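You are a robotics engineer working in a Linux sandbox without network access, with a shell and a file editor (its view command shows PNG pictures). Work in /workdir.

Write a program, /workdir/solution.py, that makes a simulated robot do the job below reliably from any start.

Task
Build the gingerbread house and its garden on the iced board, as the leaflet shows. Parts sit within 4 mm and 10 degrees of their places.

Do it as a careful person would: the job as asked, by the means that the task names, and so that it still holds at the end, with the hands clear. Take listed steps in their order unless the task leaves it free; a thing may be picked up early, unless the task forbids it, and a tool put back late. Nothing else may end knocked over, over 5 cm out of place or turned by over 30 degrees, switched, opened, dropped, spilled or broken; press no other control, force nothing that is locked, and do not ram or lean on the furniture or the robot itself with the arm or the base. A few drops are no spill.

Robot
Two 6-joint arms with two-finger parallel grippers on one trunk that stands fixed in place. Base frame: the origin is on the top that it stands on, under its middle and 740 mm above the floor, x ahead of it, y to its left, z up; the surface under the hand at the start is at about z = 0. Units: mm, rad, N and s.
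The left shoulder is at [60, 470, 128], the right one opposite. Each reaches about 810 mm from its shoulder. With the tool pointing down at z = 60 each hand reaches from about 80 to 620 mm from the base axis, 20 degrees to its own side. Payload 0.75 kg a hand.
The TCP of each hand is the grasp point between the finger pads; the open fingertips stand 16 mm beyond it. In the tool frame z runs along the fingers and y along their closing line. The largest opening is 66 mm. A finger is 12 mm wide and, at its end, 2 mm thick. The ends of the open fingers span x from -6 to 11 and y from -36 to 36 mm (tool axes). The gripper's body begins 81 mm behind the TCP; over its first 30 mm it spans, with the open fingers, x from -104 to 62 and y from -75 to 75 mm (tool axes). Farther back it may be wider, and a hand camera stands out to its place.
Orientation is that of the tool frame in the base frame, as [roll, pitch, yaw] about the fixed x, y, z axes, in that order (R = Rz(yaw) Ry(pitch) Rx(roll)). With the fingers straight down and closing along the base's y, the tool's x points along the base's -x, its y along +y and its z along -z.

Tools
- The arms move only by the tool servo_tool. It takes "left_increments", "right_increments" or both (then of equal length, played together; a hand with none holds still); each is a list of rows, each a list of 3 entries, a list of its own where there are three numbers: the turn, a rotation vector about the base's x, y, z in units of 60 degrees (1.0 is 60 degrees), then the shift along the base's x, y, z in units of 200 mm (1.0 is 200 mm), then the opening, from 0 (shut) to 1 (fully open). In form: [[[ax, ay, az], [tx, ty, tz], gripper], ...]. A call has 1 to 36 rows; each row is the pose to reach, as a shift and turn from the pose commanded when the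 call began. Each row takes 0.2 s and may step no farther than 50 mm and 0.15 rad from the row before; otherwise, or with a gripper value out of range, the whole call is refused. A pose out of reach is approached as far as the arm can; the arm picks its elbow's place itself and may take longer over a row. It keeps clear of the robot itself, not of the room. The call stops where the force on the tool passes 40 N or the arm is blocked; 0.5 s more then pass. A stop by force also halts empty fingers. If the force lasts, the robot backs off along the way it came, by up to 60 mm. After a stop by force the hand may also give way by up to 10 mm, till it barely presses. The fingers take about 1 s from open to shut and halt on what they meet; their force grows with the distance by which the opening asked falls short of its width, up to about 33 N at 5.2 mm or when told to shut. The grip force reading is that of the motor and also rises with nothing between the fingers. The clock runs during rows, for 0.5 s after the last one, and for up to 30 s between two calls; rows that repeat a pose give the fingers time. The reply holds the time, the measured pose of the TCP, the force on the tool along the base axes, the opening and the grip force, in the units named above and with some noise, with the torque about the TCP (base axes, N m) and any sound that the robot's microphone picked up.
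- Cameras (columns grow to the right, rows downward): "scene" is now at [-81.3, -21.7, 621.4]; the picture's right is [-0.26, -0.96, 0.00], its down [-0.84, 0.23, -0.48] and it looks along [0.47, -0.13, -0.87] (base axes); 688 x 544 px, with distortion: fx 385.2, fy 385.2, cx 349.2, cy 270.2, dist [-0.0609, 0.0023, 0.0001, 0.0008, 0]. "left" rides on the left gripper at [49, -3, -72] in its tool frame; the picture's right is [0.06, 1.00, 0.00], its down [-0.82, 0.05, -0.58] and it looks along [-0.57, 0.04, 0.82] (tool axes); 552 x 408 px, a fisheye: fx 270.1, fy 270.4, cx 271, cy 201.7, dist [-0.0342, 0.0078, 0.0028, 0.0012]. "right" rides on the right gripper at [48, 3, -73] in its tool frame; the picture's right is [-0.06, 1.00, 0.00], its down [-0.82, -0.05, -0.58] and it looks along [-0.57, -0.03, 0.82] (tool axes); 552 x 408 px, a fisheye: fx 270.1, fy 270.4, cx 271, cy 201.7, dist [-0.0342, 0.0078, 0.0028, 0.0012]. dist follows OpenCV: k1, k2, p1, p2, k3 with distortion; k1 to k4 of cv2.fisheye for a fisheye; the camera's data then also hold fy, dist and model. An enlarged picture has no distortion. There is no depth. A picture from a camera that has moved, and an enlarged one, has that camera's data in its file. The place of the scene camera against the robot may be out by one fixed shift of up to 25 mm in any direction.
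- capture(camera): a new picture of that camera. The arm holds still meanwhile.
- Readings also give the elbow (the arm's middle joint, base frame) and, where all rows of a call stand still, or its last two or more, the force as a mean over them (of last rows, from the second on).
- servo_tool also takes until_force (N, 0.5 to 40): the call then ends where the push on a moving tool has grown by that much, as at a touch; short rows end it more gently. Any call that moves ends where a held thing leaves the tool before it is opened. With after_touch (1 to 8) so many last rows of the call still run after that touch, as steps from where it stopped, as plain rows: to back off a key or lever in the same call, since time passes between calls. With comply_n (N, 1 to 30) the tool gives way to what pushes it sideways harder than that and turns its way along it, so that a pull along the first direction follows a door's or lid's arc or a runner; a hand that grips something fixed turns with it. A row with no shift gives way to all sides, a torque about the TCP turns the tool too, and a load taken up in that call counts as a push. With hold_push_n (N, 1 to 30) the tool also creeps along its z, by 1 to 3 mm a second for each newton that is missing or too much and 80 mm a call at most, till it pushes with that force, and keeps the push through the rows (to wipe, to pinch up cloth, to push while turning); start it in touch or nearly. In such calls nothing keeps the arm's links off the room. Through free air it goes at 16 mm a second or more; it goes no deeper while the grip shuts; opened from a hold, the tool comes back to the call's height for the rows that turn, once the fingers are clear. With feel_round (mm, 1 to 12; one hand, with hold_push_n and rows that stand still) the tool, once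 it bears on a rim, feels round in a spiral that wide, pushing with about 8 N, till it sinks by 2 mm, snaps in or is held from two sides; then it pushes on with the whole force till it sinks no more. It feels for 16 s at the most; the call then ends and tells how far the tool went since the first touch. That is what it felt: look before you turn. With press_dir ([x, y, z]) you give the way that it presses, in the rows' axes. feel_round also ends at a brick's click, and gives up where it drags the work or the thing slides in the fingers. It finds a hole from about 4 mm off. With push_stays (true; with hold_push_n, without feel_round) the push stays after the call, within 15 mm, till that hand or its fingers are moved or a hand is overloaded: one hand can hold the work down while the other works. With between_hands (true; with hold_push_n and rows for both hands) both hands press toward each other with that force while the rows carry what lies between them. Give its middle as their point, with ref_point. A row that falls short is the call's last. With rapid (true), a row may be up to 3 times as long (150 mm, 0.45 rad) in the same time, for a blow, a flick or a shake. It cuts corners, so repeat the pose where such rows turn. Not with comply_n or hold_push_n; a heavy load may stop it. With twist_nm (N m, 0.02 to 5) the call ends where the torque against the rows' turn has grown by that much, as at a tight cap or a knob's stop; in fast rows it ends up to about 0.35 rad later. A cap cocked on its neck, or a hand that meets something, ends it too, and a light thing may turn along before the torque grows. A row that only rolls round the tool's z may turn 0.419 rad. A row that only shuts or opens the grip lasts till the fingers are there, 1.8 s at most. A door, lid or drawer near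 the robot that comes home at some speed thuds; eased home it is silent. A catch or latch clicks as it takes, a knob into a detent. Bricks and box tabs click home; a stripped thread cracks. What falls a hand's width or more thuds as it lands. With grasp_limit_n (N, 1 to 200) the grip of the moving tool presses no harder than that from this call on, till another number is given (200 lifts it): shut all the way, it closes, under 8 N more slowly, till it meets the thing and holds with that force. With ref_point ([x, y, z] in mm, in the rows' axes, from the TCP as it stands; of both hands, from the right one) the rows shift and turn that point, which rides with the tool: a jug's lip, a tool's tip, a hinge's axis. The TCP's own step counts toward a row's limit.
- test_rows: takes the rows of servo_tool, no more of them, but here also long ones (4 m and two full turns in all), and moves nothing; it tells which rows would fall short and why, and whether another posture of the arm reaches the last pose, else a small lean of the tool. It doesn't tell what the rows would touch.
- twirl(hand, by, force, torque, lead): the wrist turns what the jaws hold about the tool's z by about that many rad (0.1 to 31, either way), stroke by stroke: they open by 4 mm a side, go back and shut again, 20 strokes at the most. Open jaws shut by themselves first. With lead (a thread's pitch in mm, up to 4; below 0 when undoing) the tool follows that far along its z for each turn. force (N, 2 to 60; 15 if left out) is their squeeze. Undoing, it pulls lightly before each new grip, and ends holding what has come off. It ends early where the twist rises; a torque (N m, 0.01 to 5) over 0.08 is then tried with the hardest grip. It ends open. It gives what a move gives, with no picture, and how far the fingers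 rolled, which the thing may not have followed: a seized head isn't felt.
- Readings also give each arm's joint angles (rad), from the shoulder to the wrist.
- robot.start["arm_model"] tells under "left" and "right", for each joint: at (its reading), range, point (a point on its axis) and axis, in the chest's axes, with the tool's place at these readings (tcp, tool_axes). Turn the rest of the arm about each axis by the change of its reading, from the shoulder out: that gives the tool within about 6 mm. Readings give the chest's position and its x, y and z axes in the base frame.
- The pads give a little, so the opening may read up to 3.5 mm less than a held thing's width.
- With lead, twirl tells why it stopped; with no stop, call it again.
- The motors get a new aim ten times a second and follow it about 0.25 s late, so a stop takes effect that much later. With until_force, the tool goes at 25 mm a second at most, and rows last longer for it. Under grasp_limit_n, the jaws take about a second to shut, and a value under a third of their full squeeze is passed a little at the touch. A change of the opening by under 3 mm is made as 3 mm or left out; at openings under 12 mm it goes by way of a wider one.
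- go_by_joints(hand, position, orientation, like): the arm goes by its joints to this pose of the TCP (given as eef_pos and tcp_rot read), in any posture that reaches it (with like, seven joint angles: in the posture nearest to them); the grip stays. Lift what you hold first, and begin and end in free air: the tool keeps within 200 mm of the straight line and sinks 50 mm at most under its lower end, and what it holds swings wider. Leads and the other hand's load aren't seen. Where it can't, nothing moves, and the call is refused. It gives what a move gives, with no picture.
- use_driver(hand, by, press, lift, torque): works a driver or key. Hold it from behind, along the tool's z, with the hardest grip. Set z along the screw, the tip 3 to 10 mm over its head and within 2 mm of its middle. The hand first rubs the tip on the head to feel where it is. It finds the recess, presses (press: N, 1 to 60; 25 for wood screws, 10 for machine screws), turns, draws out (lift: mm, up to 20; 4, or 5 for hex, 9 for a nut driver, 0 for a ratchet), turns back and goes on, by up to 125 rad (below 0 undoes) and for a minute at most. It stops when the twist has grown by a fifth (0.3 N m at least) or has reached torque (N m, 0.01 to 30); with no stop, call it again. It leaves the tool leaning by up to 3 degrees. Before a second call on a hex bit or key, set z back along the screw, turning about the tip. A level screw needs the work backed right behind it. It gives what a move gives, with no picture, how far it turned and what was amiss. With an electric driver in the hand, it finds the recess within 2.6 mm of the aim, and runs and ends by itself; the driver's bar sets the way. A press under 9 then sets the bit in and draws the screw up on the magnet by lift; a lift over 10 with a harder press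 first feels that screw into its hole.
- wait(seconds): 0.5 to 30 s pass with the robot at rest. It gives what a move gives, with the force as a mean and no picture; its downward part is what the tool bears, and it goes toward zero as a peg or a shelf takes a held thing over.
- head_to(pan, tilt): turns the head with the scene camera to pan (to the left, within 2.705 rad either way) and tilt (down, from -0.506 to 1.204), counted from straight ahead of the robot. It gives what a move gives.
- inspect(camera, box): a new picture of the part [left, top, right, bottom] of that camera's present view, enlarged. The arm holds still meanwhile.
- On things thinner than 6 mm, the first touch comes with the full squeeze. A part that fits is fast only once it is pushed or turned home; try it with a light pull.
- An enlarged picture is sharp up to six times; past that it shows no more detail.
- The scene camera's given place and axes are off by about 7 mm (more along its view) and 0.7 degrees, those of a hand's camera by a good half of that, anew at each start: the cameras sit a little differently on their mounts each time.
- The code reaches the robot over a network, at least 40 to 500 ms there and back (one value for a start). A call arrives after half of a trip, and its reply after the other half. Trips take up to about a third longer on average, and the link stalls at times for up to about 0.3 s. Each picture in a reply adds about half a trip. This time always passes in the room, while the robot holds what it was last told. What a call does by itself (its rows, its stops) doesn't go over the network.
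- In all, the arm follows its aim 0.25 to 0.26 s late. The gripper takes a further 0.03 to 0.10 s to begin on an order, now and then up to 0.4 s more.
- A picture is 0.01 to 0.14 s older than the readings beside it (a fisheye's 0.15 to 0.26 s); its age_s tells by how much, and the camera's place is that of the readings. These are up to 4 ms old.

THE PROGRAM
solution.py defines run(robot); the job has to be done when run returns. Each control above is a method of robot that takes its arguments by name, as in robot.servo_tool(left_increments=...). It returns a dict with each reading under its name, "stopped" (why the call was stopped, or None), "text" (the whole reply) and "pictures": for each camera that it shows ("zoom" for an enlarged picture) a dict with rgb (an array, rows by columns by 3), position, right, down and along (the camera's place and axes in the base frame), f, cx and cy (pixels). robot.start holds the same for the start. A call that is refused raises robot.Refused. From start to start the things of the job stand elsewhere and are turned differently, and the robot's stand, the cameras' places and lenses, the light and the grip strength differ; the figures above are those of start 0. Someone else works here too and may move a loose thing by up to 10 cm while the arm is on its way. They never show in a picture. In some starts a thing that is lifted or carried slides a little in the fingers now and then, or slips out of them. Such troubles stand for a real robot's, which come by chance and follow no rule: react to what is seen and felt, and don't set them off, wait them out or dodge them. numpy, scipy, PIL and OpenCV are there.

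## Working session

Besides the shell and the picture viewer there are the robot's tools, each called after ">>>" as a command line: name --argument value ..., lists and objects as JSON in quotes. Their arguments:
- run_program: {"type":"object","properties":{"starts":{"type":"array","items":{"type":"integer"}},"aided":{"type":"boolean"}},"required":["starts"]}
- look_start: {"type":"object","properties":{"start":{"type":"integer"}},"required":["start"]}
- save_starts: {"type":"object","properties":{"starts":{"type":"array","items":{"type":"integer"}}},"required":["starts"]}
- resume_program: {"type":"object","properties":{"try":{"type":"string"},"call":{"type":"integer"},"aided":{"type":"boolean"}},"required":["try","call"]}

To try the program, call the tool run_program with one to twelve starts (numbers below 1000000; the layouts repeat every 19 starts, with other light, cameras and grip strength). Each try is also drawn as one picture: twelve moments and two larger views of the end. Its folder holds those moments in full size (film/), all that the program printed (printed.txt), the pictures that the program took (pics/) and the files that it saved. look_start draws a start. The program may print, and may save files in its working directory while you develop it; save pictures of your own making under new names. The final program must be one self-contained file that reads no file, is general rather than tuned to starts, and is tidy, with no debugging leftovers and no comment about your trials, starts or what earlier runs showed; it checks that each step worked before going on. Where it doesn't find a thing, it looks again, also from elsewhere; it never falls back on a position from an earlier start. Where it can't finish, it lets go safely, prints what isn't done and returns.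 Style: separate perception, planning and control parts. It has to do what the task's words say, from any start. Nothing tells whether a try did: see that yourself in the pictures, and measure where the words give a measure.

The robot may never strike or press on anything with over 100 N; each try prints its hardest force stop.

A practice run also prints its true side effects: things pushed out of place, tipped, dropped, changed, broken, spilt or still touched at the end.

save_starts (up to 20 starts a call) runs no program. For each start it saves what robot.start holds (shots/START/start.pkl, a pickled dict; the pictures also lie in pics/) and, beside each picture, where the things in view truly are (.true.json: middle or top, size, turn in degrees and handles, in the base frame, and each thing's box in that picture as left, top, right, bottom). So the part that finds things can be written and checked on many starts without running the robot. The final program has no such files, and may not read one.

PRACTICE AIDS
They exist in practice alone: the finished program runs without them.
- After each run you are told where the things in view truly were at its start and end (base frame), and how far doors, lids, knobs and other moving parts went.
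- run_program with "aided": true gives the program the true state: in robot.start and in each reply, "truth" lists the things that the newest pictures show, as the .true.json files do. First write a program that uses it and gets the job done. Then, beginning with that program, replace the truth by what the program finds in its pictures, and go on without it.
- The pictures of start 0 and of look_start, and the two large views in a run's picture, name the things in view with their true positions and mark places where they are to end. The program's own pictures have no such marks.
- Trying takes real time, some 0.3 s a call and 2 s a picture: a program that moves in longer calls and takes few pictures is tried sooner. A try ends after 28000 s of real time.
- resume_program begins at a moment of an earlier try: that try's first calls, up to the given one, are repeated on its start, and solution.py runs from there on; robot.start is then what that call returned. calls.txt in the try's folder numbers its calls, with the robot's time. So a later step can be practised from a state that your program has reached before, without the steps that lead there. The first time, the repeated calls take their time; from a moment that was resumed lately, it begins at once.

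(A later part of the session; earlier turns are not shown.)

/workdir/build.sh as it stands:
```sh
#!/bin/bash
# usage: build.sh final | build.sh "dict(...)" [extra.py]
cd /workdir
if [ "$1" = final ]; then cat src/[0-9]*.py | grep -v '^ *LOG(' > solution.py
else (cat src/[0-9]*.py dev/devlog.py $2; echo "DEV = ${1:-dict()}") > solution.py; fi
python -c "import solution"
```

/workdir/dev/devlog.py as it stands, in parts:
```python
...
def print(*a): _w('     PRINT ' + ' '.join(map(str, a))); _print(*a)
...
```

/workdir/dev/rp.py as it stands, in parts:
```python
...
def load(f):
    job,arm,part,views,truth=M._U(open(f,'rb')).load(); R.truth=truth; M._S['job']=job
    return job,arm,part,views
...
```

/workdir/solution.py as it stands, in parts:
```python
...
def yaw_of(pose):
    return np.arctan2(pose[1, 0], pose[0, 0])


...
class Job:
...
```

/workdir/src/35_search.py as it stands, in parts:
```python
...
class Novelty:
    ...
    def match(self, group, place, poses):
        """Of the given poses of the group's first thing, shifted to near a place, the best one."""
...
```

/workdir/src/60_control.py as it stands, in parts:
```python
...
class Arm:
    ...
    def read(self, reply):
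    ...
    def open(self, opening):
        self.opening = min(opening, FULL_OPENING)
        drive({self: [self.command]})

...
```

```bash
cd /workdir/dev; export OMP_NUM_THREADS=1 OPENBLAS_NUM_THREADS=1; timeout 570 python sim2.py 2:1:0:999:0:3 9:2:0:999:0:4 2:6:0:999:0:5 9:7:0:999:0:6 4:1:230:999:0:7 12:2:215:999:0:8 0:3:0:0:0:0 0:4:0:180:0:0 6:4:250:999:0:9 16:5:200:999:0:10
```

```text
2:1:0:999:0:3 x194>219 64s slide(0.4 right) slide(0.2 left) slide(0.0 right) 
9:2:0:999:0:4 x209>234 70s slide(0.4 right) w:R3.3 slide(0.0 left) slide(0.0 right) 
2:6:0:999:0:5 x194>219 73s slide(0.4 right) slide(0.2 left) slide(0.0 right) 
9:7:0:999:0:6 x209>234 68s slide(0.4 right) slide(0.0 left) slide(0.0 right) 
4:1:230:999:0:7 x230>255 61s slide(0.4 right) slide(0.0 left) slide(0.1 right) 
0:3:0:0:0:0 x342>342 17s  
12:2:215:999:0:8 x215>240 100s slide(0.4 right) rg:L2.1 slide(0.0 left) slide(0.0 right) 
0:4:0:180:0:0 x342>342 21s  
6:4:250:999:0:9 x250>275 61s slide(0.4 right) slide(0.0 left) slide(0.1 right) 
16:5:200:999:0:10 x200>225 94s slide(0.4 right) slide(0.0 left) slide(0.0 right) 
```

```bash
cd /workdir; cat > dev/force.py <<'E'
_adv = Job.advance
def _forced(job):
    if yaw_of(job.scene.board.pose) < 0: return _adv(job)
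    return -70 if abs(job.advanced) < 20 else 0
Job.advance = _forced
E
./build.sh "dict()" dev/force.py; tail -3 solution.py; cat lg.sh; ls runs | tail -3
```

```text
    return -70 if abs(job.advanced) < 20 else 0
Job.advance = _forced
DEV = dict()
#!/bin/bash
# lg.sh run from to
awk -v a=${2:-0} -v b=${3:-99999} '{ if ($2 ~ /^c[0-9]+$/) c=substr($2,2)+0; if (c>=a && c<=b) print }' /workdir/runs/$1/log.txt | grep -v " calibrate \| learn \| align \|   seek " | sed -e 's/^ *[0-9]* c/c/' -e 's/  */ /g' -e 's/\[ /[/g' -e 's/ \]/]/g' | cut -c1-${4:-200}
040_start157
040_start158
040_start161
```

>>> run_program --starts '[171,190,173,180]' --aided true

```text
start 171: the program ran to its end; ended at 1206 s after 741 calls; force stops 0; side effects: none; picture: runs/041_start171/film.png
truly, at the start (base frame, mm): iced cake board middle [342.0, -131.0, 11.0], turned 87.0 degrees; window gable middle [492.0, 106.0, 62.0], turned -94.0 degrees; door gable middle [450.0, 109.0, 62.0], turned -94.0 degrees; gingerbread wall middle [366.0, 115.0, 40.0], turned -94.0 degrees; gingerbread wall middle [408.0, 112.0, 40.0], turned -94.0 degrees; gingerbread roof middle [263.0, 96.0, 10.0], turned -104.0 degrees; gingerbread roof middle [193.0, 260.0, 10.0], turned -89.0 degrees; gingerbread chimney middle [97.0, 31.0, 20.0], turned 159.0 degrees; gingerbread tree middle [432.0, -332.0, 50.0], turned -95.0 degrees; gingerbread tree middle [474.0, -335.0, 50.0], turned -95.0 degrees; gingerbread man middle [390.0, -328.0, 44.0], turned -95.0 degrees; sugar snowman middle [138.0, -251.0, 24.0], turned -139.0 degrees; gingerbread fence middle [307.0, -321.0, 29.0], turned -95.0 degrees; gingerbread fence middle [349.0, -325.0, 29.0], turned -95.0 degrees; red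 gumdrop middle [212.0, -531.0, 9.0], turned -11.0 degrees; red gumdrop middle [179.0, -83.0, 9.0], turned -99.0 degrees
truly, at the end (base frame, mm): iced cake board middle [392.0, -146.0, 11.0], turned 86.0 degrees; window gable middle [298.0, -140.0, 66.0], turned -94.0 degrees; door gable middle [385.0, -146.0, 66.0], turned -94.0 degrees; gingerbread wall middle [340.0, -186.0, 44.0], turned -4.0 degrees; gingerbread wall middle [346.0, -99.0, 44.0], turned -4.0 degrees; gingerbread roof middle [340.0, -182.0, 98.0], turned 86.0 degrees; gingerbread roof middle [345.0, -103.0, 98.0], turned -94.0 degrees; gingerbread chimney middle [344.0, -143.0, 135.0], turned 86.0 degrees; gingerbread tree middle [334.0, -244.0, 54.0], turned -94.0 degrees; gingerbread tree middle [348.0, -41.0, 54.0], turned 86.0 degrees; gingerbread man middle [428.0, -237.0, 48.0], turned 86.0 degrees; sugar snowman middle [440.0, -61.0, 38.0], turned 3.0 degrees; gingerbread fence middle [480.0, -239.0, 33.0], turned -93.0 degrees; gingerbread fence middle [491.0, -64.0, 33.0], turned -94.0 degrees; red gumdrop middle [417.0, -173.0, 23.0], turned -81.0 degrees; yellow gumdrop middle [452.0, -124.0, 23.0], turned -20.0 degrees
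window gable: the window gable has slid in the fingers
board: the board can't be pushed
board: the board can't be pushed
board: the board can't be pushed
Not done: the board's return to its place
real 1823 s, robot calls 1639 s, cpu 185 s

start 190: the program ran to its end; ended at 1084 s after 716 calls; force stops 0; side effects: none; picture: runs/041_start190/film.png
truly, at the start (base frame, mm): iced cake board middle [342.0, -131.0, 11.0], turned 87.0 degrees; window gable middle [492.0, 106.0, 62.0], turned -94.0 degrees; door gable middle [450.0, 109.0, 62.0], turned -94.0 degrees; gingerbread wall middle [366.0, 115.0, 40.0], turned -94.0 degrees; gingerbread wall middle [408.0, 112.0, 40.0], turned -94.0 degrees; gingerbread roof middle [263.0, 96.0, 10.0], turned -104.0 degrees; gingerbread roof middle [193.0, 260.0, 10.0], turned -89.0 degrees; gingerbread chimney middle [97.0, 31.0, 20.0], turned 159.0 degrees; gingerbread tree middle [432.0, -332.0, 50.0], turned -95.0 degrees; gingerbread tree middle [474.0, -335.0, 50.0], turned -95.0 degrees; gingerbread man middle [390.0, -328.0, 44.0], turned -95.0 degrees; sugar snowman middle [138.0, -251.0, 24.0], turned -139.0 degrees; gingerbread fence middle [307.0, -321.0, 29.0], turned -95.0 degrees; gingerbread fence middle [349.0, -325.0, 29.0], turned -95.0 degrees; red gumdrop middle [212.0, -531.0, 9.0], turned -11.0 degrees; red gumdrop middle [179.0, -83.0, 9.0], turned -99.0 degrees
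truly, at the end (base frame, mm): iced cake board middle [319.0, -129.0, 11.0], turned 87.0 degrees; window gable middle [225.0, -124.0, 66.0], turned -93.0 degrees; door gable middle [312.0, -130.0, 66.0], turned -93.0 degrees; gingerbread wall middle [267.0, -169.0, 44.0], turned -3.0 degrees; gingerbread wall middle [272.0, -84.0, 44.0], turned -3.0 degrees; gingerbread roof middle [266.0, -166.0, 98.0], turned 86.0 degrees; gingerbread roof middle [270.0, -87.0, 98.0], turned 86.0 degrees; gingerbread chimney middle [270.0, -127.0, 135.0], turned 86.0 degrees; gingerbread tree middle [262.0, -228.0, 54.0], turned -93.0 degrees; gingerbread tree middle [274.0, -26.0, 54.0], turned 87.0 degrees; gingerbread man middle [355.0, -220.0, 48.0], turned 87.0 degrees; sugar snowman middle [366.0, -45.0, 38.0], turned -130.0 degrees; gingerbread fence middle [407.0, -222.0, 33.0], turned -93.0 degrees; gingerbread fence middle [417.0, -47.0, 33.0], turned 87.0 degrees; red gumdrop middle [346.0, -105.0, 23.0], turned -50.0 degrees; red gumdrop middle [343.0, -157.0, 23.0], turned -108.0 degrees
The house and its garden are built.
real 1667 s, robot calls 1508 s, cpu 158 s

start 173: the program ran to its end; ended at 1552 s after 845 calls; force stops 0; side effects: none; picture: runs/041_start173/film.png
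truly, at the start (base frame, mm): iced cake board middle [194.0, -145.0, 11.0], turned -93.0 degrees; window gable middle [463.0, 84.0, 62.0], turned -84.0 degrees; door gable middle [422.0, 79.0, 62.0], turned -84.0 degrees; gingerbread wall middle [338.0, 70.0, 40.0], turned -84.0 degrees; gingerbread wall middle [380.0, 75.0, 40.0], turned -84.0 degrees; gingerbread roof middle [413.0, 237.0, 10.0], turned -5.0 degrees; gingerbread roof middle [78.0, 129.0, 10.0], turned -86.0 degrees; gingerbread chimney middle [293.0, 258.0, 20.0], turned -70.0 degrees; gingerbread tree middle [459.0, -352.0, 50.0], turned -96.0 degrees; gingerbread tree middle [501.0, -356.0, 50.0], turned -96.0 degrees; gingerbread man middle [418.0, -347.0, 44.0], turned -96.0 degrees; sugar snowman middle [436.0, -206.0, 24.0], turned 97.0 degrees; gingerbread fence middle [334.0, -338.0, 29.0], turned -96.0 degrees; gingerbread fence middle [376.0, -343.0, 29.0], turned -96.0 degrees; red gumdrop middle [182.0, -319.0, 9.0], turned -10.0 degrees; red gumdrop middle [422.0, -58.0, 9.0], turned -92.0 degrees
truly, at the end (base frame, mm): iced cake board middle [221.0, -146.0, 11.0], turned -94.0 degrees; window gable middle [315.0, -152.0, 66.0], turned -93.0 degrees; door gable middle [228.0, -147.0, 66.0], turned -93.0 degrees; gingerbread wall middle [273.0, -105.0, 44.0], turned 176.0 degrees; gingerbread wall middle [267.0, -192.0, 44.0], turned 176.0 degrees; gingerbread roof middle [274.0, -110.0, 98.0], turned -93.0 degrees; gingerbread roof middle [268.0, -189.0, 98.0], turned 87.0 degrees; gingerbread chimney middle [270.0, -149.0, 135.0], turned 87.0 degrees; gingerbread tree middle [278.0, -49.0, 54.0], turned 86.0 degrees; gingerbread tree middle [264.0, -249.0, 54.0], turned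 -93.0 degrees; gingerbread man middle [185.0, -54.0, 48.0], turned -94.0 degrees; sugar snowman middle [175.0, -230.0, 38.0], turned 76.0 degrees; gingerbread fence middle [122.0, -228.0, 33.0], turned -93.0 degrees; gingerbread fence middle [133.0, -52.0, 33.0], turned 86.0 degrees; red gumdrop middle [196.0, -118.0, 23.0], turned -173.0 degrees; red gumdrop middle [194.0, -171.0, 23.0], turned 82.0 degrees
board: the snowman isn't where it was
left yellow gumdrop: the yellow gumdrop didn't go home
left yellow gumdrop: the yellow gumdrop can't be brought there
left yellow gumdrop: the yellow gumdrop can't be brought there
left yellow gumdrop: the yellow gumdrop can't be brought there
left yellow gumdrop: the yellow gumdrop can't be brought there
left yellow gumdrop: the yellow gumdrop can't be brought there
left yellow gumdrop: the yellow gumdrop can't be brought there
left yellow gumdrop: the yellow gumdrop can't be brought there
left yellow gumdrop: the yellow gumdrop can't be brought there
The house and its garden are built.
real 2369 s, robot calls 2068 s, cpu 301 s

start 180: the program ran to its end; ended at 1420 s after 821 calls; force stops 0; side effects: none; picture: runs/041_start180/film.png
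truly, at the start (base frame, mm): iced cake board middle [209.0, -47.0, 11.0], turned -91.0 degrees; window gable middle [493.0, 217.0, 62.0], turned -97.0 degrees; door gable middle [451.0, 222.0, 62.0], turned -97.0 degrees; gingerbread wall middle [368.0, 232.0, 40.0], turned -97.0 degrees; gingerbread wall middle [409.0, 227.0, 40.0], turned -97.0 degrees; gingerbread roof middle [240.0, 159.0, 10.0], turned -101.0 degrees; gingerbread roof middle [255.0, 323.0, 10.0], turned -114.0 degrees; gingerbread chimney middle [449.0, 370.0, 20.0], turned -7.0 degrees; gingerbread tree middle [460.0, -235.0, 50.0], turned -90.0 degrees; gingerbread tree middle [502.0, -235.0, 50.0], turned -90.0 degrees; gingerbread man middle [418.0, -235.0, 44.0], turned -90.0 degrees; sugar snowman middle [432.0, -24.0, 24.0], turned 88.0 degrees; gingerbread fence middle [334.0, -235.0, 29.0], turned -90.0 degrees; gingerbread fence middle [376.0, -235.0, 29.0], turned -90.0 degrees; red gumdrop middle [354.0, 26.0, 9.0], turned -7.0 degrees; red gumdrop middle [287.0, -302.0, 9.0], turned -14.0 degrees
truly, at the end (base frame, mm): iced cake board middle [235.0, -43.0, 11.0], turned -91.0 degrees; window gable middle [328.0, -46.0, 66.0], turned 88.0 degrees; door gable middle [241.0, -44.0, 66.0], turned 89.0 degrees; gingerbread wall middle [284.0, -2.0, 44.0], turned 179.0 degrees; gingerbread wall middle [282.0, -88.0, 44.0], turned 179.0 degrees; gingerbread roof middle [283.0, -85.0, 98.0], turned 88.0 degrees; gingerbread roof middle [284.0, -5.0, 98.0], turned -92.0 degrees; gingerbread chimney middle [282.0, -45.0, 135.0], turned -92.0 degrees; gingerbread tree middle [287.0, 56.0, 54.0], turned -92.0 degrees; gingerbread tree middle [282.0, -145.0, 54.0], turned -91.0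 degrees; gingerbread man middle [194.0, 44.0, 48.0], turned -92.0 degrees; sugar snowman middle [191.0, -131.0, 38.0], turned -2.0 degrees; gingerbread fence middle [139.0, -129.0, 33.0], turned -92.0 degrees; gingerbread fence middle [143.0, 47.0, 33.0], turned -91.0 degrees; red gumdrop middle [209.0, -69.0, 23.0], turned 43.0 degrees; red gumdrop middle [209.0, -18.0, 23.0], turned -156.0 degrees
left green gumdrop: the green gumdrop didn't go home
The house and its garden are built.
real 2106 s, robot calls 1858 s, cpu 246 s
```

```bash
cd /workdir; grep -n "slide\|advance\|step board\|PRINT" runs/041_start171/log.txt | cut -c1-200; python - <<'E'
import pickle
f=open('/workdir/runs/041_start171/truth.pkl','rb'); last=None
while True:
    try: n,T=pickle.load(f)
    except EOFError: break
    b=[t for t in T if 'board' in t['name']]
    if b and b[0]['centre']!=last: last=b[0]['centre']; print(n,last,b[0].get('turn'))
E
```

```text
41: 180 c82 step board
61: 233 c108 step board
98:     PRINT window gable: the window gable has slid in the fingers
616:1728 c699 step board
617:     PRINT board: the board can't be pushed
654:1760 c713 step board
655:     PRINT board: the board can't be pushed
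692:1791 c727 step board
693:     PRINT board: the board can't be pushed
730:     PRINT Not done: the board's return to its place
731:     PRINT real 1823 s, robot calls 1639 s, cpu 185 s
1 [342.0, -131.0, 11.0] None
110 [392.0, -146.0, 11.0] None
```

```bash
cd /workdir; grep -n "step\|plan\|PRINT" runs/041_start173/log.txt | cut -c1-170 | sed -n '28,90p'
```

```text
360:1087 c418 plan snowman right seat 0.25 [-7.8 -2.1 24.7 -3.  -0.4 -0.6] 45
385:1148 c444 step man
386:1148 c444 plan man right seat 0.00 [ 3.   0.  66.   0.   3.1  0. ] 30
411:1214 c470 step left red gumdrop
412:1215 c470 plan red gumdrop right seat 0.80 [ 5.2 -0.  23.9 -3.  -0.   1. ] 30
437:1288 c497 step right red gumdrop
438:1288 c497 plan red gumdrop right seat 0.52 [ 5.   1.3 23.9  2.9  0.4 -0.9] 30
470:1367 c531 step left yellow gumdrop
471:1367 c531 plan yellow gumdrop right seat 0.17 [ 7.8 -2.1 21.5 -0.4 -2.7 -0.1] 30
501:     PRINT left yellow gumdrop: the yellow gumdrop didn't go home
505:1476 c572 step left yellow gumdrop
508:     PRINT left yellow gumdrop: the yellow gumdrop can't be brought there
509:1514 c578 step left yellow gumdrop
512:     PRINT left yellow gumdrop: the yellow gumdrop can't be brought there
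513:1550 c584 step left yellow gumdrop
516:     PRINT left yellow gumdrop: the yellow gumdrop can't be brought there
517:1591 c590 step left yellow gumdrop
520:     PRINT left yellow gumdrop: the yellow gumdrop can't be brought there
521:1627 c596 step left yellow gumdrop
524:     PRINT left yellow gumdrop: the yellow gumdrop can't be brought there
525:1663 c602 step left yellow gumdrop
528:     PRINT left yellow gumdrop: the yellow gumdrop can't be brought there
529:1713 c610 step left yellow gumdrop
532:     PRINT left yellow gumdrop: the yellow gumdrop can't be brought there
533:1764 c618 step left yellow gumdrop
536:     PRINT left yellow gumdrop: the yellow gumdrop can't be brought there
537:1815 c626 step left yellow gumdrop
540:1843 c631 plan yellow gumdrop right seat 0.85 [ 3.9 -1.  18.4 -0.4 -2.9 -0. ] 30
567:1917 c658 step right yellow gumdrop
568:1917 c658 plan yellow gumdrop right seat 0.17 [ 0.7  2.5 24.1  2.3  1.7 -0.5] 30
593:1976 c686 step left green gumdrop
594:1977 c686 plan green gumdrop right seat 0.00 [ 1.5 -2.6 22.2 -1.6 -2.7 -0. ] 30
616:2033 c712 step right green gumdrop
617:2034 c712 plan green gumdrop right seat 2.48 [ 7.1  7.1 20.2  1.  -2.3  0.3] 30
639:2090 c739 step left fence
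640:2091 c739 plan fence right seat 0.13 [ 3.   0.  29.5  0.   3.1  0. ] 30
665:2176 c767 step right fence
666:2176 c767 plan fence right seat 0.02 [ 3.   0.  29.5  0.   3.1  0. ] 30
739:2274 c810 step board
800:     PRINT The house and its garden are built.
801:     PRINT real 2369 s, robot calls 2068 s, cpu 301 s
```

```bash
cd /workdir; sed -n '38,66p' runs/041_start171/log.txt | cut -c1-220; echo; sed -n '38,66p' runs/041_start190/log.txt | cut -c1-220;  echo; sed -n '470,566p' runs/041_start173/log.txt | cut -c1-220
```

```text
 158 c74 calibrate right True [ 0.   0.2  0.7 -0.2 -0.1  0.1] #30 566/591
 164 c77 calibrate right True [-0.1  0.2  0.6  0.  -0.2  0. ] #31 639/655
 175 c80 calibrate right True [-0.2 -0.  -0.1 -0.  -0.1  0. ] #32 605/645
 180 c82 step board
 181 c82 plan snowman right top 0.48 [ 4.5 -2.6 26.3 -2.7  0.7  0.9] 45
 183 c83     seek [127, 105]
 183 c83 confirm snowman True [ 0.1  0.1  0.   0.  -0.   0.2] #33 127/127
 193 c86 locate snowman True [-0.3  0.7  0.1 -0.  -0.   0.4] corr [ 0.9  0.5  1.2 -0.  -0.1  0.1] #34 162/210 ERR [ 1.7 -1.9 -0.3] tilt 0/0
 195 c87 settle right [-1.5  0.2 -0.1 -0.1 -0.  -0. ]
 196 c88 gripped snowman 24.40 25 [-0.8  0.9  0.7 -0.2 -0.  -0.1]
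 209 c93     seek [106, 93]
 209 c93 locate snowman True [-0.2  0.4 -1.2  0.4  0.1  0.9] corr [0.1 0.8 0.4 0.  0.  0. ] #35 34/132 | 78/79 31/31 64/66 ERR [-3.  -2.6 -0.5] tilt 0/0
 216 c97     seek [87, 78]
 216 c97 locate snowman True [-0.2  0.1 -0.1 -0.   0.2  0.5] corr [0.2 0.8 0.2 0.1 0.  0. ] #36 45/161 | 72/73 27/27 61/62 ERR [-2.7 -2.3 -0.2] tilt 0/0
 217 c98 settle right [ 0.   0.7  1.8  0.2  0.2 -0.2]
 217 c98 hovering snowman [ 0.   0.7  1.8  0.2  0.2 -0.2]
 219 c99 lowered snowman [ 0.1 -1.5 -1.9 -0.2  0.2  0. ]
 220 c100 lowered snowman [ 0.2 -0.1  0.  -0.   0.  -0.2]
 225 c105 locate snowman True [ 0.4 -0.   0.  -0.1 -0.   0.4] corr [ 0.2  0.6  0.8 -0.2 -0.1  0.1] #37 126/209 | 107/107 45/45 60/63 ERR [-2.9 -2.  -0.4] tilt 0/0
 225 c105 placed snowman [ 0.4 -0.   0.  -0.1 -0.   0.4]
 231 c107 agreement snowman 0.71 inf
 232 c108     seek [122, 101]
 232 c108 confirm snowman True [-0.  -0.1 -0.   0.  -0.   0.3] #38 122/122
 233 c108 step board
 233 c108 plan red gumdrop right top 0.04 [ 4.9 -2.8 22.2 -0.8 -2.8 -0.1] 30
 235 c109     seek [43, 27]
 235 c109 confirm red gumdrop True [-0.1 -0.   0.  -0.  -0.   0.1] #39 43/43
 241 c112 locate red gumdrop True [0.2 0.4 0.  0.  0.  1.1] corr [-0.1 -0.1  0.1 -0.  -0.1  0. ] #40 87/87 ERR [ 46.7 -23.2  -0.7] tilt 0/0
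 242 c113 settle right [ 0.2 -0.5  0.4  0.1 -0.1 -0.2]

 155 c74 calibrate right True [ 0.3 -0.2  0.6 -0.2 -0.   0.1] #30 556/586
 162 c77 calibrate right True [ 0.2  0.4  0.4  0.1 -0.2 -0.1] #31 627/644
 168 c80 calibrate right True [-0.3  0.5 -0.1  0.   0.1  0.2] #32 556/567
 178 c82 step board
 178 c82 plan snowman right top 0.04 [ 2.8 -4.9 26.1 -1.5 -2.6 -0.2] 45
 181 c83     seek [152, 129]
 181 c83 confirm snowman True [ 0.1  0.1 -0.  -0.  -0.  -0. ] #33 154/156
 187 c86 locate snowman True [-0.   0.4  0.   0.   0.   0.1] corr [-0.2  0.   0.1 -0.1 -0.2 -0. ] #34 149/149 ERR [-0.7  4.3 -0.4] tilt 0/0
 189 c87 settle right [-0.6 -0.6 -0.3  0.2  0.1 -0.1]
 190 c88 gripped snowman 24.10 25 [-0.9 -0.9  0.5  0.3  0.1  0. ]
 208 c94     seek [91, 82]
 208 c94 locate snowman True [-0.  -0.   0.6  0.5 -0.2 -0.1] corr [ 0.2  0.2 -0.1  0.1  0.1  0. ] #35 84/98 | 7/7 0/0 15/16 ERR [2.1 1.9 0.3] tilt 1/0
 214 c98     seek [97, 84]
 214 c98 locate snowman True [ 0.1 -0.1  0.1 -0.2 -0.2  0.1] corr [ 0.1 -0.1 -0.1  0.   0.1  0. ] #36 89/96 | 4/7 0/0 15/16 ERR [2.4 0.8 0.1] tilt 0/0
 214 c98 settle right [ 0.6  1.  -0.4 -0.  -0.3 -0.2]
 214 c98 hovering snowman [ 0.6  1.  -0.4 -0.  -0.3 -0.2]
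 216 c99 lowered snowman [ 1.   0.4 -1.2  0.  -0.4 -0.2]
 216 c100 lowered snowman [ 1.2  0.2 -0.2  0.  -0.3 -0. ]
 221 c105 locate snowman True [1.  1.1 0.1 0.  0.  0.3] corr [0.6 0.1 0.3 0.  0.  0. ] #37 143/143 | 60/61 0/1 24/42 ERR [ 2.6  2.3 -0.3] tilt 0/0
 221 c105 placed snowman [1.  1.1 0.1 0.  0.  0.3]
 227 c107 agreement snowman 0.71 inf
 228 c108     seek [106, 82]
 228 c108 confirm snowman True [-0.   0.1 -0.   0.   0.   0.5] #38 108/110
 229 c108 step board
 229 c108 plan red gumdrop right top 0.04 [ 5.4 -1.5 22.2 -0.4 -2.9 -0. ] 30
 231 c109     seek [52, 35]
 231 c109 confirm red gumdrop True [ 0.1  0.   0.  -0.  -0.   0.2] #39 52/52
 237 c112 locate red gumdrop True [-0.1  0.4  0.   0.   0.   0.6] corr [-0.1 -0.1  0.1  0.  -0.   0. ] #40 87/87 ERR [ 0.2  3.4 -0.7] tilt 0/0
 238 c113 settle right [ 1.   0.7 -0.3  0.  -0.  -0.2]

1367 c531 step left yellow gumdrop
1367 c531 plan yellow gumdrop right seat 0.17 [ 7.8 -2.1 21.5 -0.4 -2.7 -0.1] 30
1369 c532     seek [42, 26]
1369 c532 confirm yellow gumdrop True [ 0.   0.   0.  -0.  -0.   0.2] #191 42/42
1377 c535 locate yellow gumdrop True [ 0.4 -0.1  0.   0.   0.   1.2] corr [ 0.  -0.   0.1  0.  -0.   0. ] #192 89/89
1379 c536 settle right [-0.6 -0.6  1.   0.3  0.   0.2]
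1381 c537 gripped yellow gumdrop 16.70 17.80 [-1.8 -0.7  5.3  0.1  0.2  0.3]
1403 c543   board [0.1 0.1 0.1 0.  0.  0. ] corr [-0.1  0.2  0.1 -0.1 -0.1 -0.1] #193 256/270 | 359/386
1404 c543     seek [40, 33]
1404 c543 locate yellow gumdrop True [-0.1 -0.1  0.1  0.1 -0.3  0.3] corr [-0.1  0.2  0.1 -0.1 -0.1 -0.1] #194 40/40 | 0/0 0/0 0/0
1413 c547   board [-0. -0. -0.  0.  0.  0.] corr [-0.3 -0.3  0.   0.1 -0.2 -0.1] #195 310/338 | 287/292
1413 c547     seek [34, 26]
1413 c547 locate yellow gumdrop True [-0.1  0.   0.   0.1 -0.1  0.1] corr [-0.3 -0.3  0.   0.1 -0.2 -0.1] #196 35/36 | 0/0 0/0 0/0
1416 c549 settle right [-0.4  0.4  1.3 -0.2  0.3 -0.1]
1416 c549 hovering yellow gumdrop [-0.4  0.4  1.3 -0.2  0.3 -0.1]
1419 c550 lowered yellow gumdrop [ 0.1 -0.2  0.3 -0.2 -0.1 -0.2]
1422 c551 lowered yellow gumdrop [-2.1  0.4  2.5  0.   0.6 -0.1]
1430 c555   board [ 0.1 -0.1 -0.   0.   0.   0. ] corr [-0.1 -0.1  0.1  0.  -0.2 -0.1] #197 292/312 | 282/289
1431 c555     seek [35, 28]
1431 c555 locate yellow gumdrop True [ 0.2 -0.1  0.  -0.1 -0.1 -0.1] corr [-0.1 -0.1  0.1  0.  -0.2 -0.1] #198 37/39 | 0/0 0/0 0/0
1434 c557 settle right [-0.4 -1.1  0.8 -0.1  0.1 -0.1]
1434 c557 hovering yellow gumdrop [-0.4 -1.1  0.8 -0.1  0.1 -0.1]
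1437 c558 lowered yellow gumdrop [-0.5  0.  -0.  -0.1  0.1 -0. ]
1439 c559 lowered yellow gumdrop [-1.9  0.6  3.4 -0.1  0.5 -0.1]
1446 c563   board [ 0.3 -0.3 -0.   0.   0.   0.1] corr [-0.2 -0.1  0.1  0.  -0.2 -0.1] #199 294/324 | 290/296
1446 c563     seek [36, 25]
1446 c563 locate yellow gumdrop True [-0.1  0.1 -0.1 -0.3 -0.   0.1] corr [-0.2 -0.1  0.1  0.  -0.2 -0.1] #200 37/38 | 0/0 0/0 0/0
1450 c565 settle right [ 0.1  0.3 -0.2  0.3 -0.   0.2]
1450 c565 hovering yellow gumdrop [ 0.1  0.3 -0.2  0.3 -0.   0.2]
1452 c566 lowered yellow gumdrop [-0.4  0.3 -0.1  0.  -0.  -0.1]
1455 c567 lowered yellow gumdrop [-1.9  0.7  3.   0.   0.4  0. ]
     PRINT left yellow gumdrop: the yellow gumdrop didn't go home
1474 c571 agreement door gable 0.86 inf
1476 c572     seek [144, 112, -204, 122]
1476 c572 confirm door gable True [ 0.1 -0.2 -0.  -0.  -0.   0.1] #201 161/178
1476 c572 step left yellow gumdrop
1497 c576     seek [178, 162, 154, 159, 157, 161, 160, 111, 161, 160, 159, 161, 163, 157, 159, 162, 158, 155, 162, 143, 162]
1497 c576 locate yellow gumdrop True [-0.3  0.2  0.5  0.5  0.7 -0. ] corr [ 0.6 -0.6  0.9 -0.2  0.1 -0.1] #202 55/56 | 17/18 67/68 42/42
     PRINT left yellow gumdrop: the yellow gumdrop can't be brought there
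1514 c578 step left yellow gumdrop
1533 c582     seek [176, 157, 149, 164, 152, 165, 159, -27, 153, 154, 157, 163, 161, 161, 160, 161, 157, -46, 157, 159, 158]
1533 c582 locate yellow gumdrop True [ 0.  -0.1  0.2 -1.2  1.  -0. ] corr [ 0.4 -0.7  0.8 -0.2  0.  -0.1] #203 57/57 | 15/15 67/68 40/42
     PRINT left yellow gumdrop: the yellow gumdrop can't be brought there
1550 c584 step left yellow gumdrop
1571 c588     seek [172, 163, 151, 160, 156, 160, 27, -29, 163, 155, 164, 161, 163, 161, 161, 164, 162, 155, 161, -36, -28]
1571 c588 locate yellow gumdrop True [ 0.  -0.2 -0.   0.4  2.6 -0.2] corr [ 0.6 -0.6  0.8 -0.2  0.  -0.1] #204 53/54 | 14/14 66/66 40/40
     PRINT left yellow gumdrop: the yellow gumdrop can't be brought there
1591 c590 step left yellow gumdrop
1611 c594     seek [164, 146, 142, 142, 143, 144, 102, -35, 144, 144, 144, 142, 145, 143, 141, 142, 145, 144, 145, -40, 146]
1611 c594 locate yellow gumdrop True [ 0.2 -0.  -0.3  0.9  2.2 -0.1] corr [ 0.6 -0.6  0.8 -0.2  0.  -0. ] #205 57/57 | 13/13 64/64 35/40
     PRINT left yellow gumdrop: the yellow gumdrop can't be brought there
1627 c596 step left yellow gumdrop
1647 c600     seek [159, 148, 149, 147, 135, 148, 147, 147, 147, 149, 147, 141, 149, 11, 148, 149, 148, 148, -38, -39, 149]
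1647 c600 locate yellow gumdrop True [ 0.1 -0.1  0.   0.3  1.3  0.3] corr [ 0.6 -0.7  0.8 -0.1  0.  -0. ] #206 53/53 | 12/12 59/59 35/35
     PRINT left yellow gumdrop: the yellow gumdrop can't be brought there
1663 c602 step left yellow gumdrop
1688 c607     seek [203, 185, 185, 189, 187, 187, 188, 188, 187, 184, 188, 45, 47, 42, 173, 153, 188, 187, 188, 187, 188]
1688 c607 locate yellow gumdrop True [ 0.1  0.  -0.6  0.8  2.3  0.4] corr [-0.6  0.1  0.7 -0.   0.2  0.1] #207 59/59 | 18/19 72/72 55/55
     PRINT left yellow gumdrop: the yellow gumdrop can't be brought there
1713 c610 step left yellow gumdrop
1740 c615     seek [207, 190, 190, 190, 190, 190, 194, 190, 190, 188, 174, 47, 60, 50, 193, 64, 190, 190, 190, 190, 190]
1740 c615 locate yellow gumdrop True [ 0.   0.1 -0.   0.7  0.8  0.4] corr [-0.6  0.2  0.6 -0.   0.1  0.1] #208 58/58 | 20/21 76/77 56/57
     PRINT left yellow gumdrop: the yellow gumdrop can't be brought there
1764 c618 step left yellow gumdrop
1790 c623     seek [210, 193, 193, 193, 194, 194, 194, 193, 193, 191, 152, 61, 190, 75, 151, 156, 193, 193, 193, 193, 191]
1790 c623 locate yellow gumdrop True [0.  0.  0.  0.4 0.4 0.4] corr [-0.7  0.   0.8 -0.   0.1  0.1] #209 59/59 | 20/21 78/78 56/58
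     PRINT left yellow gumdrop: the yellow gumdrop can't be brought there
1815 c626 step left yellow gumdrop
1843 c631     seek [223, 203, 203, 203, 172, 203, 205, 202, 204, 204, 205, 82, 202, 196, 174, 179, 203, 202, 203, 203, 203]
1843 c631 locate yellow gumdrop True [-0.   0.  -1.1  0.4  0.6  0.3] corr [-0.7  0.4  0.6 -0.1  0.1  0.1] #210 61/61 | 23/23 81/82 61/63
1843 c631 plan yellow gumdrop right seat 0.85 [ 3.9 -1.  18.4 -0.4 -2.9 -0. ] 30
1864 c635   board [ 0.2 -0.2 -0.1  0.  -0.   0.1] corr [-0.4  0.   0.3 -0.1 -0.1 -0.1] #211 373/392 | 363/379
1864 c635     seek [47, -32]
1864 c635 locate yellow gumdrop True [-0.1  0.  -0.3 -0.2 -0.   0.2] corr [-0.4  0.   0.3 -0.1 -0.1 -0.1] #212 49/51 | 0/0 0/0 0/0
1874 c639   board [ 0.  -0.1 -0.   0.  -0.  -0. ] corr [-0.1  0.2  0.5 -0.  -0.1 -0. ] #213 289/320 | 311/315
1874 c639     seek [47, -31]
1874 c639 locate yellow gumdrop True [ 0.1  0.  -0.3  0.1 -0.1  0.2] corr [-0.1  0.2  0.5 -0.  -0.1 -0. ] #214 47/47 | 0/0 0/0 0/0
1878 c641 settle right [ 0.6  0.7 -0.6 -0.1 -0.1 -0. ]
1878 c641 hovering yellow gumdrop [ 0.6  0.7 -0.6 -0.1 -0.1 -0. ]
1880 c642 lowered yellow gumdrop [ 0.4 -0.3 -0.5 -0.3  0.1 -0. ]
1882 c643 lowered yellow gumdrop [ 0.6 -0.2  1.4 -0.1  0.  -0. ]
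1889 c647   board [-0.  0. -0.  0. -0. -0.] corr [-0.3  0.3  0.5 -0.  -0.1 -0.1] #215 293/330 | 308/314
1890 c647     seek [52, -28]
1890 c647 locate yellow gumdrop True [-0.  -0.  -0.1 -0.1  0.5  0.1] corr [-0.3  0.3  0.5 -0.  -0.1 -0.1] #216 52/52 | 0/0 0/0 0/0
1890 c647 settle right [-0.5 -0.7  0.7 -0.6  0.7  0.1]
1890 c647 hovering yellow gumdrop [-0.5 -0.7  0.7 -0.6  0.7  0.1]
1893 c648 lowered yellow gumdrop [ 0.1  0.2  0.2 -0.1  0.2  0.1]
1897 c649 lowered yellow gumdrop [ 0.1  0.2  1.7 -0.1 -0.  -0.1]
1905 c654   board [-0.2  0.2 -0.   0.   0.  -0. ] corr [-0.1  0.1  0.4 -0.  -0.1 -0. ] #217 377/432 | 321/324
1905 c654 locate yellow gumdrop True [ 0.3 -0.2  0.1  0.2  0.5  0.4] corr [-0.1  0.1  0.4 -0.  -0.1 -0. ] #218 80/85 | 0/0 0/0 0/0
1905 c654 placed yellow gumdrop [ 0.3 -0.2  0.1  0.2  0.5  0.4]
1912 c656 agreement door gable 0.85 inf
1914 c657     seek [138, 115, -268, 119]
1914 c657 confirm door gable True [-0.2  0.1  0.  -0.1  0.  -0.1] #219 155/172
1914 c657 agreement yellow gumdrop 0.75 inf
1916 c658     seek [36, 12]
1916 c658 confirm yellow gumdrop True [-0.5  0.2  0.  -0.  -0.1  0. ] #220 36/36
```

```bash
cd /workdir; python - <<'E'
import pickle,glob,re,numpy as np,os
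runs=sorted(glob.glob('runs/0[2-4]*/truth.pkl')); print(len(runs))
for p in runs:
    d=os.path.dirname(p); f=open(p,'rb'); last=None; log=open(d+'/log.txt').read().split('\n') if os.path.exists(d+'/log.txt') else []
    steps=[(int(m[1]),m[2]) for l in log if (m:=re.match(r' *\d+ c(\d+) step (.*)',l))]
    slides=[int(m[1]) for l in log if (m:=re.match(r' *\d+ c(\d+) slide',l))]
    while True:
        try: n,T=pickle.load(f)
        except EOFError: break
        b=[t for t in T if 'board' in t['name']]
        if b:
            c=np.array(b[0]['centre'])
            if last is not None and np.linalg.norm(c-last)>8 and not any(0<=n-s<25 for s in slides):
                print(d[5:],n,last[:2],c[:2],[s for k,s in steps if k<=n][-1:])
            last=c
rows=[]
for p in sorted(glob.glob('runs/0[34]*/log.txt')):
    for l in open(p):
        m=re.match(r' *\d+ c(\d+) gripped (.*?) ([\d.]+) ([\d.]+) \[(.*)\]',l)
        if m: rows.append((p[5:-8],m[1],m[2],np.array(m[5].split(),float)))
z=np.array([r[3][:3] for r in rows]); print(len(z)); print(np.percentile(z,[0.1,1,5,50,95,99,99.9],axis=0).round(1))
for r in rows:
    if r[3][2]>3.2 and ('gum' in r[2] or r[2] in('roof','snowman')): print(r)
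E
```

```text
110
023_start40 167 [ 194. -145.] [ 291. -149.] ['board']
023_start40 728 [ 292. -148.] [ 213. -144.] ['board']
023_start47 168 [209. -47.] [324. -48.] ['board']
023_start47 736 [325. -48.] [228. -37.] ['board']
041_start171 110 [ 342. -131.] [ 392. -146.] ['board']
829
[[-5.2 -2.4 -4.2]
 [-3.  -1.8 -1.3]
 [-1.7 -1.3 -0.4]
 [-0.1 -0.1  1. ]
 [ 1.7  1.3  3.1]
 [ 2.7  2.1  4.3]
 [ 3.6  2.8  5.4]]
('035_start114', '455', 'red gumdrop', array([ 3.1, -1. ,  3.6,  0. ,  0.3, -0.1]))
('035_start116', '141', 'red gumdrop', array([-0.6,  0.6,  4.3, -0.4, -0.1, -0.3]))
('038_start125', '444', 'red gumdrop', array([ 2. , -1. ,  4.1,  0.3,  0. ,  0. ]))
('038_start131', '528', 'yellow gumdrop', array([ 2. ,  2.2,  4.6, -0.5, -0.1,  0.2]))
('038_start134', '420', 'red gumdrop', array([ 0.6,  1.2,  3.8, -0.2, -0.4,  0.2]))
('038_start135', '138', 'red gumdrop', array([ 0.7,  1.2,  3.4, -0.3, -0.3,  0.2]))
('038_start135', '520', 'red gumdrop', array([ 0.5,  1.3,  4.1, -0.4, -0.3,  0. ]))
('038_start135', '556', 'yellow gumdrop', array([-0.2,  1.8,  3.5, -0.3, -0.2,  0.1]))
('039_start136', '586', 'green gumdrop', array([ 0.6,  0.7,  3.4, -0.3, -0. ,  0.3]))
('039_start137', '575', 'green gumdrop', array([-1. , -0.4,  3.5,  0. , -0.2, -0.1]))
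('039_start142', '672', 'green gumdrop', array([-1.3,  1.1,  3.3, -0.2, -0.1,  0. ]))
('039_start144', '488', 'red gumdrop', array([ 1.1, -0.2,  3.9,  0.4, -0.2, -0.1]))
('041_start173', '123', 'red gumdrop', array([ 2. ,  1.7,  4.3, -0.1, -0.4,  0.1]))
('041_start173', '537', 'yellow gumdrop', array([-1.8, -0.7,  5.3,  0.1,  0.2,  0.3]))
('041_start180', '89', 'snowman', array([-0.6, -3.1,  5.3,  0.6,  0.1, -0. ]))
('041_start180', '635', 'green gumdrop', array([-1.1,  2.5,  3.8, -0.5, -0.2, -0.1]))
```

```bash
cd /workdir; python - <<'E'
import glob,re,numpy as np
rows=[]
for p in sorted(glob.glob('runs/03[3-9]*/log.txt')+glob.glob('runs/04*/log.txt')):
    L=open(p).read().split('\n')
    for i,l in enumerate(L):
        m=re.match(r' *\d+ c(\d+) gripped (.*?) ([\d.]+) ([\d.]+) \[(.*)\]',l)
        if m and ('gum' in m[2] or 'snow' in m[2]):
            z=float(m[5].split()[2]); low=[]; pr=''
            kind=next(x for x in L[i::-1] if ' plan ' in x)
            for x in L[i+1:]:
                if ' step ' in x: break
                if ' lowered ' in x: low.append(float(x.split('[')[1].split()[2]))
                if 'PRINT' in x: pr=x.split(':')[-1]
            if ' seat ' in kind: rows.append((z,p[5:-8],m[1],m[2],low[1::2],pr))
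rows.sort(reverse=True)
for r in rows[:24]: print(r)
print(len(rows)); print([ (r[0],r[1],r[3],r[4],r[5]) for r in rows[24:] if r[5] or len(r[4])>1])
E
```

```text
(5.3, '041_start173', '537', 'yellow gumdrop', [2.5, 3.4, 3.0], " the yellow gumdrop didn't go home")
(4.6, '038_start131', '528', 'yellow gumdrop', [2.5, 2.0], '')
(4.1, '038_start135', '520', 'red gumdrop', [1.8, 1.8], '')
(4.1, '038_start125', '444', 'red gumdrop', [2.7, 2.3, 2.2], '')
(3.9, '039_start144', '488', 'red gumdrop', [1.2], '')
(3.8, '041_start180', '635', 'green gumdrop', [2.7, 3.4, 3.4], " the green gumdrop didn't go home")
(3.8, '038_start134', '420', 'red gumdrop', [1.2], '')
(3.5, '039_start137', '575', 'green gumdrop', [2.6, 2.3, 2.6], '')
(3.5, '038_start135', '556', 'yellow gumdrop', [1.2], '')
(3.4, '039_start136', '586', 'green gumdrop', [3.1, 3.8, 3.8], " the green gumdrop didn't go home")
(3.3, '039_start142', '672', 'green gumdrop', [2.0, 2.4, 2.4], '')
(3.2, '039_start144', '454', 'red gumdrop', [2.7, 1.6], '')
(3.2, '039_start140', '492', 'yellow gumdrop', [0.8], '')
(3.2, '039_start139', '514', 'yellow gumdrop', [0.1], '')
(3.2, '039_start138', '448', 'red gumdrop', [1.1], '')
(3.2, '035_start120', '571', 'green gumdrop', [1.3], '')
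(3.2, '035_start118', '460', 'red gumdrop', [1.0], '')
(3.1, '041_start171', '424', 'snowman', [0.8], '')
(3.1, '035_start114', '518', 'yellow gumdrop', [0.5], '')
(3.1, '035_start114', '480', 'red gumdrop', [1.8, 2.7, 1.6], '')
(3.0, '038_start128', '503', 'red gumdrop', [0.3], '')
(2.9, '039_start141', '507', 'yellow gumdrop', [1.5, 1.7], '')
(2.9, '035_start113', '429', 'red gumdrop', [0.3], '')
(2.8, '039_start147', '544', 'green gumdrop', [1.2], '')
281
[(2.7, '039_start137', 'yellow gumdrop', [1.5, 1.2], ''), (2.5, '038_start124', 'green gumdrop', [1.7, 1.9], ''), (2.4, '041_start173', 'red gumdrop', [1.8, 1.0], ''), (2.0, '038_start124', 'red gumdrop', [0.2, 0.5], ''), (1.9, '039_start139', 'green gumdrop', [1.5, 1.3], ''), (1.9, '039_start138', 'green gumdrop', [2.1, 2.1, 1.3], ''), (1.4, '039_start138', 'red gumdrop', [1.6, 0.9], ''), (0.7, '039_start140', 'green gumdrop', [1.4, 1.5], ''), (0.6, '035_start121', 'yellow gumdrop', [1.4, 1.4], ''), (0.5, '041_start180', 'red gumdrop', [2.3, 0.1], ''), (0.5, '041_start171', 'red gumdrop', [2.4, 0.7], ''), (0.5, '035_start114', 'red gumdrop', [2.4, 0.4], ''), (0.4, '035_start120', 'yellow gumdrop', [1.5, 0.7], ''), (0.1, '039_start145', 'red gumdrop', [], ' the fingers missed the red gumdrop'), (-0.2, '035_start111', 'red gumdrop', [1.4, 0.6], ''), (-0.8, '039_start136', 'red gumdrop', [1.8, 1.2], '')]
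```

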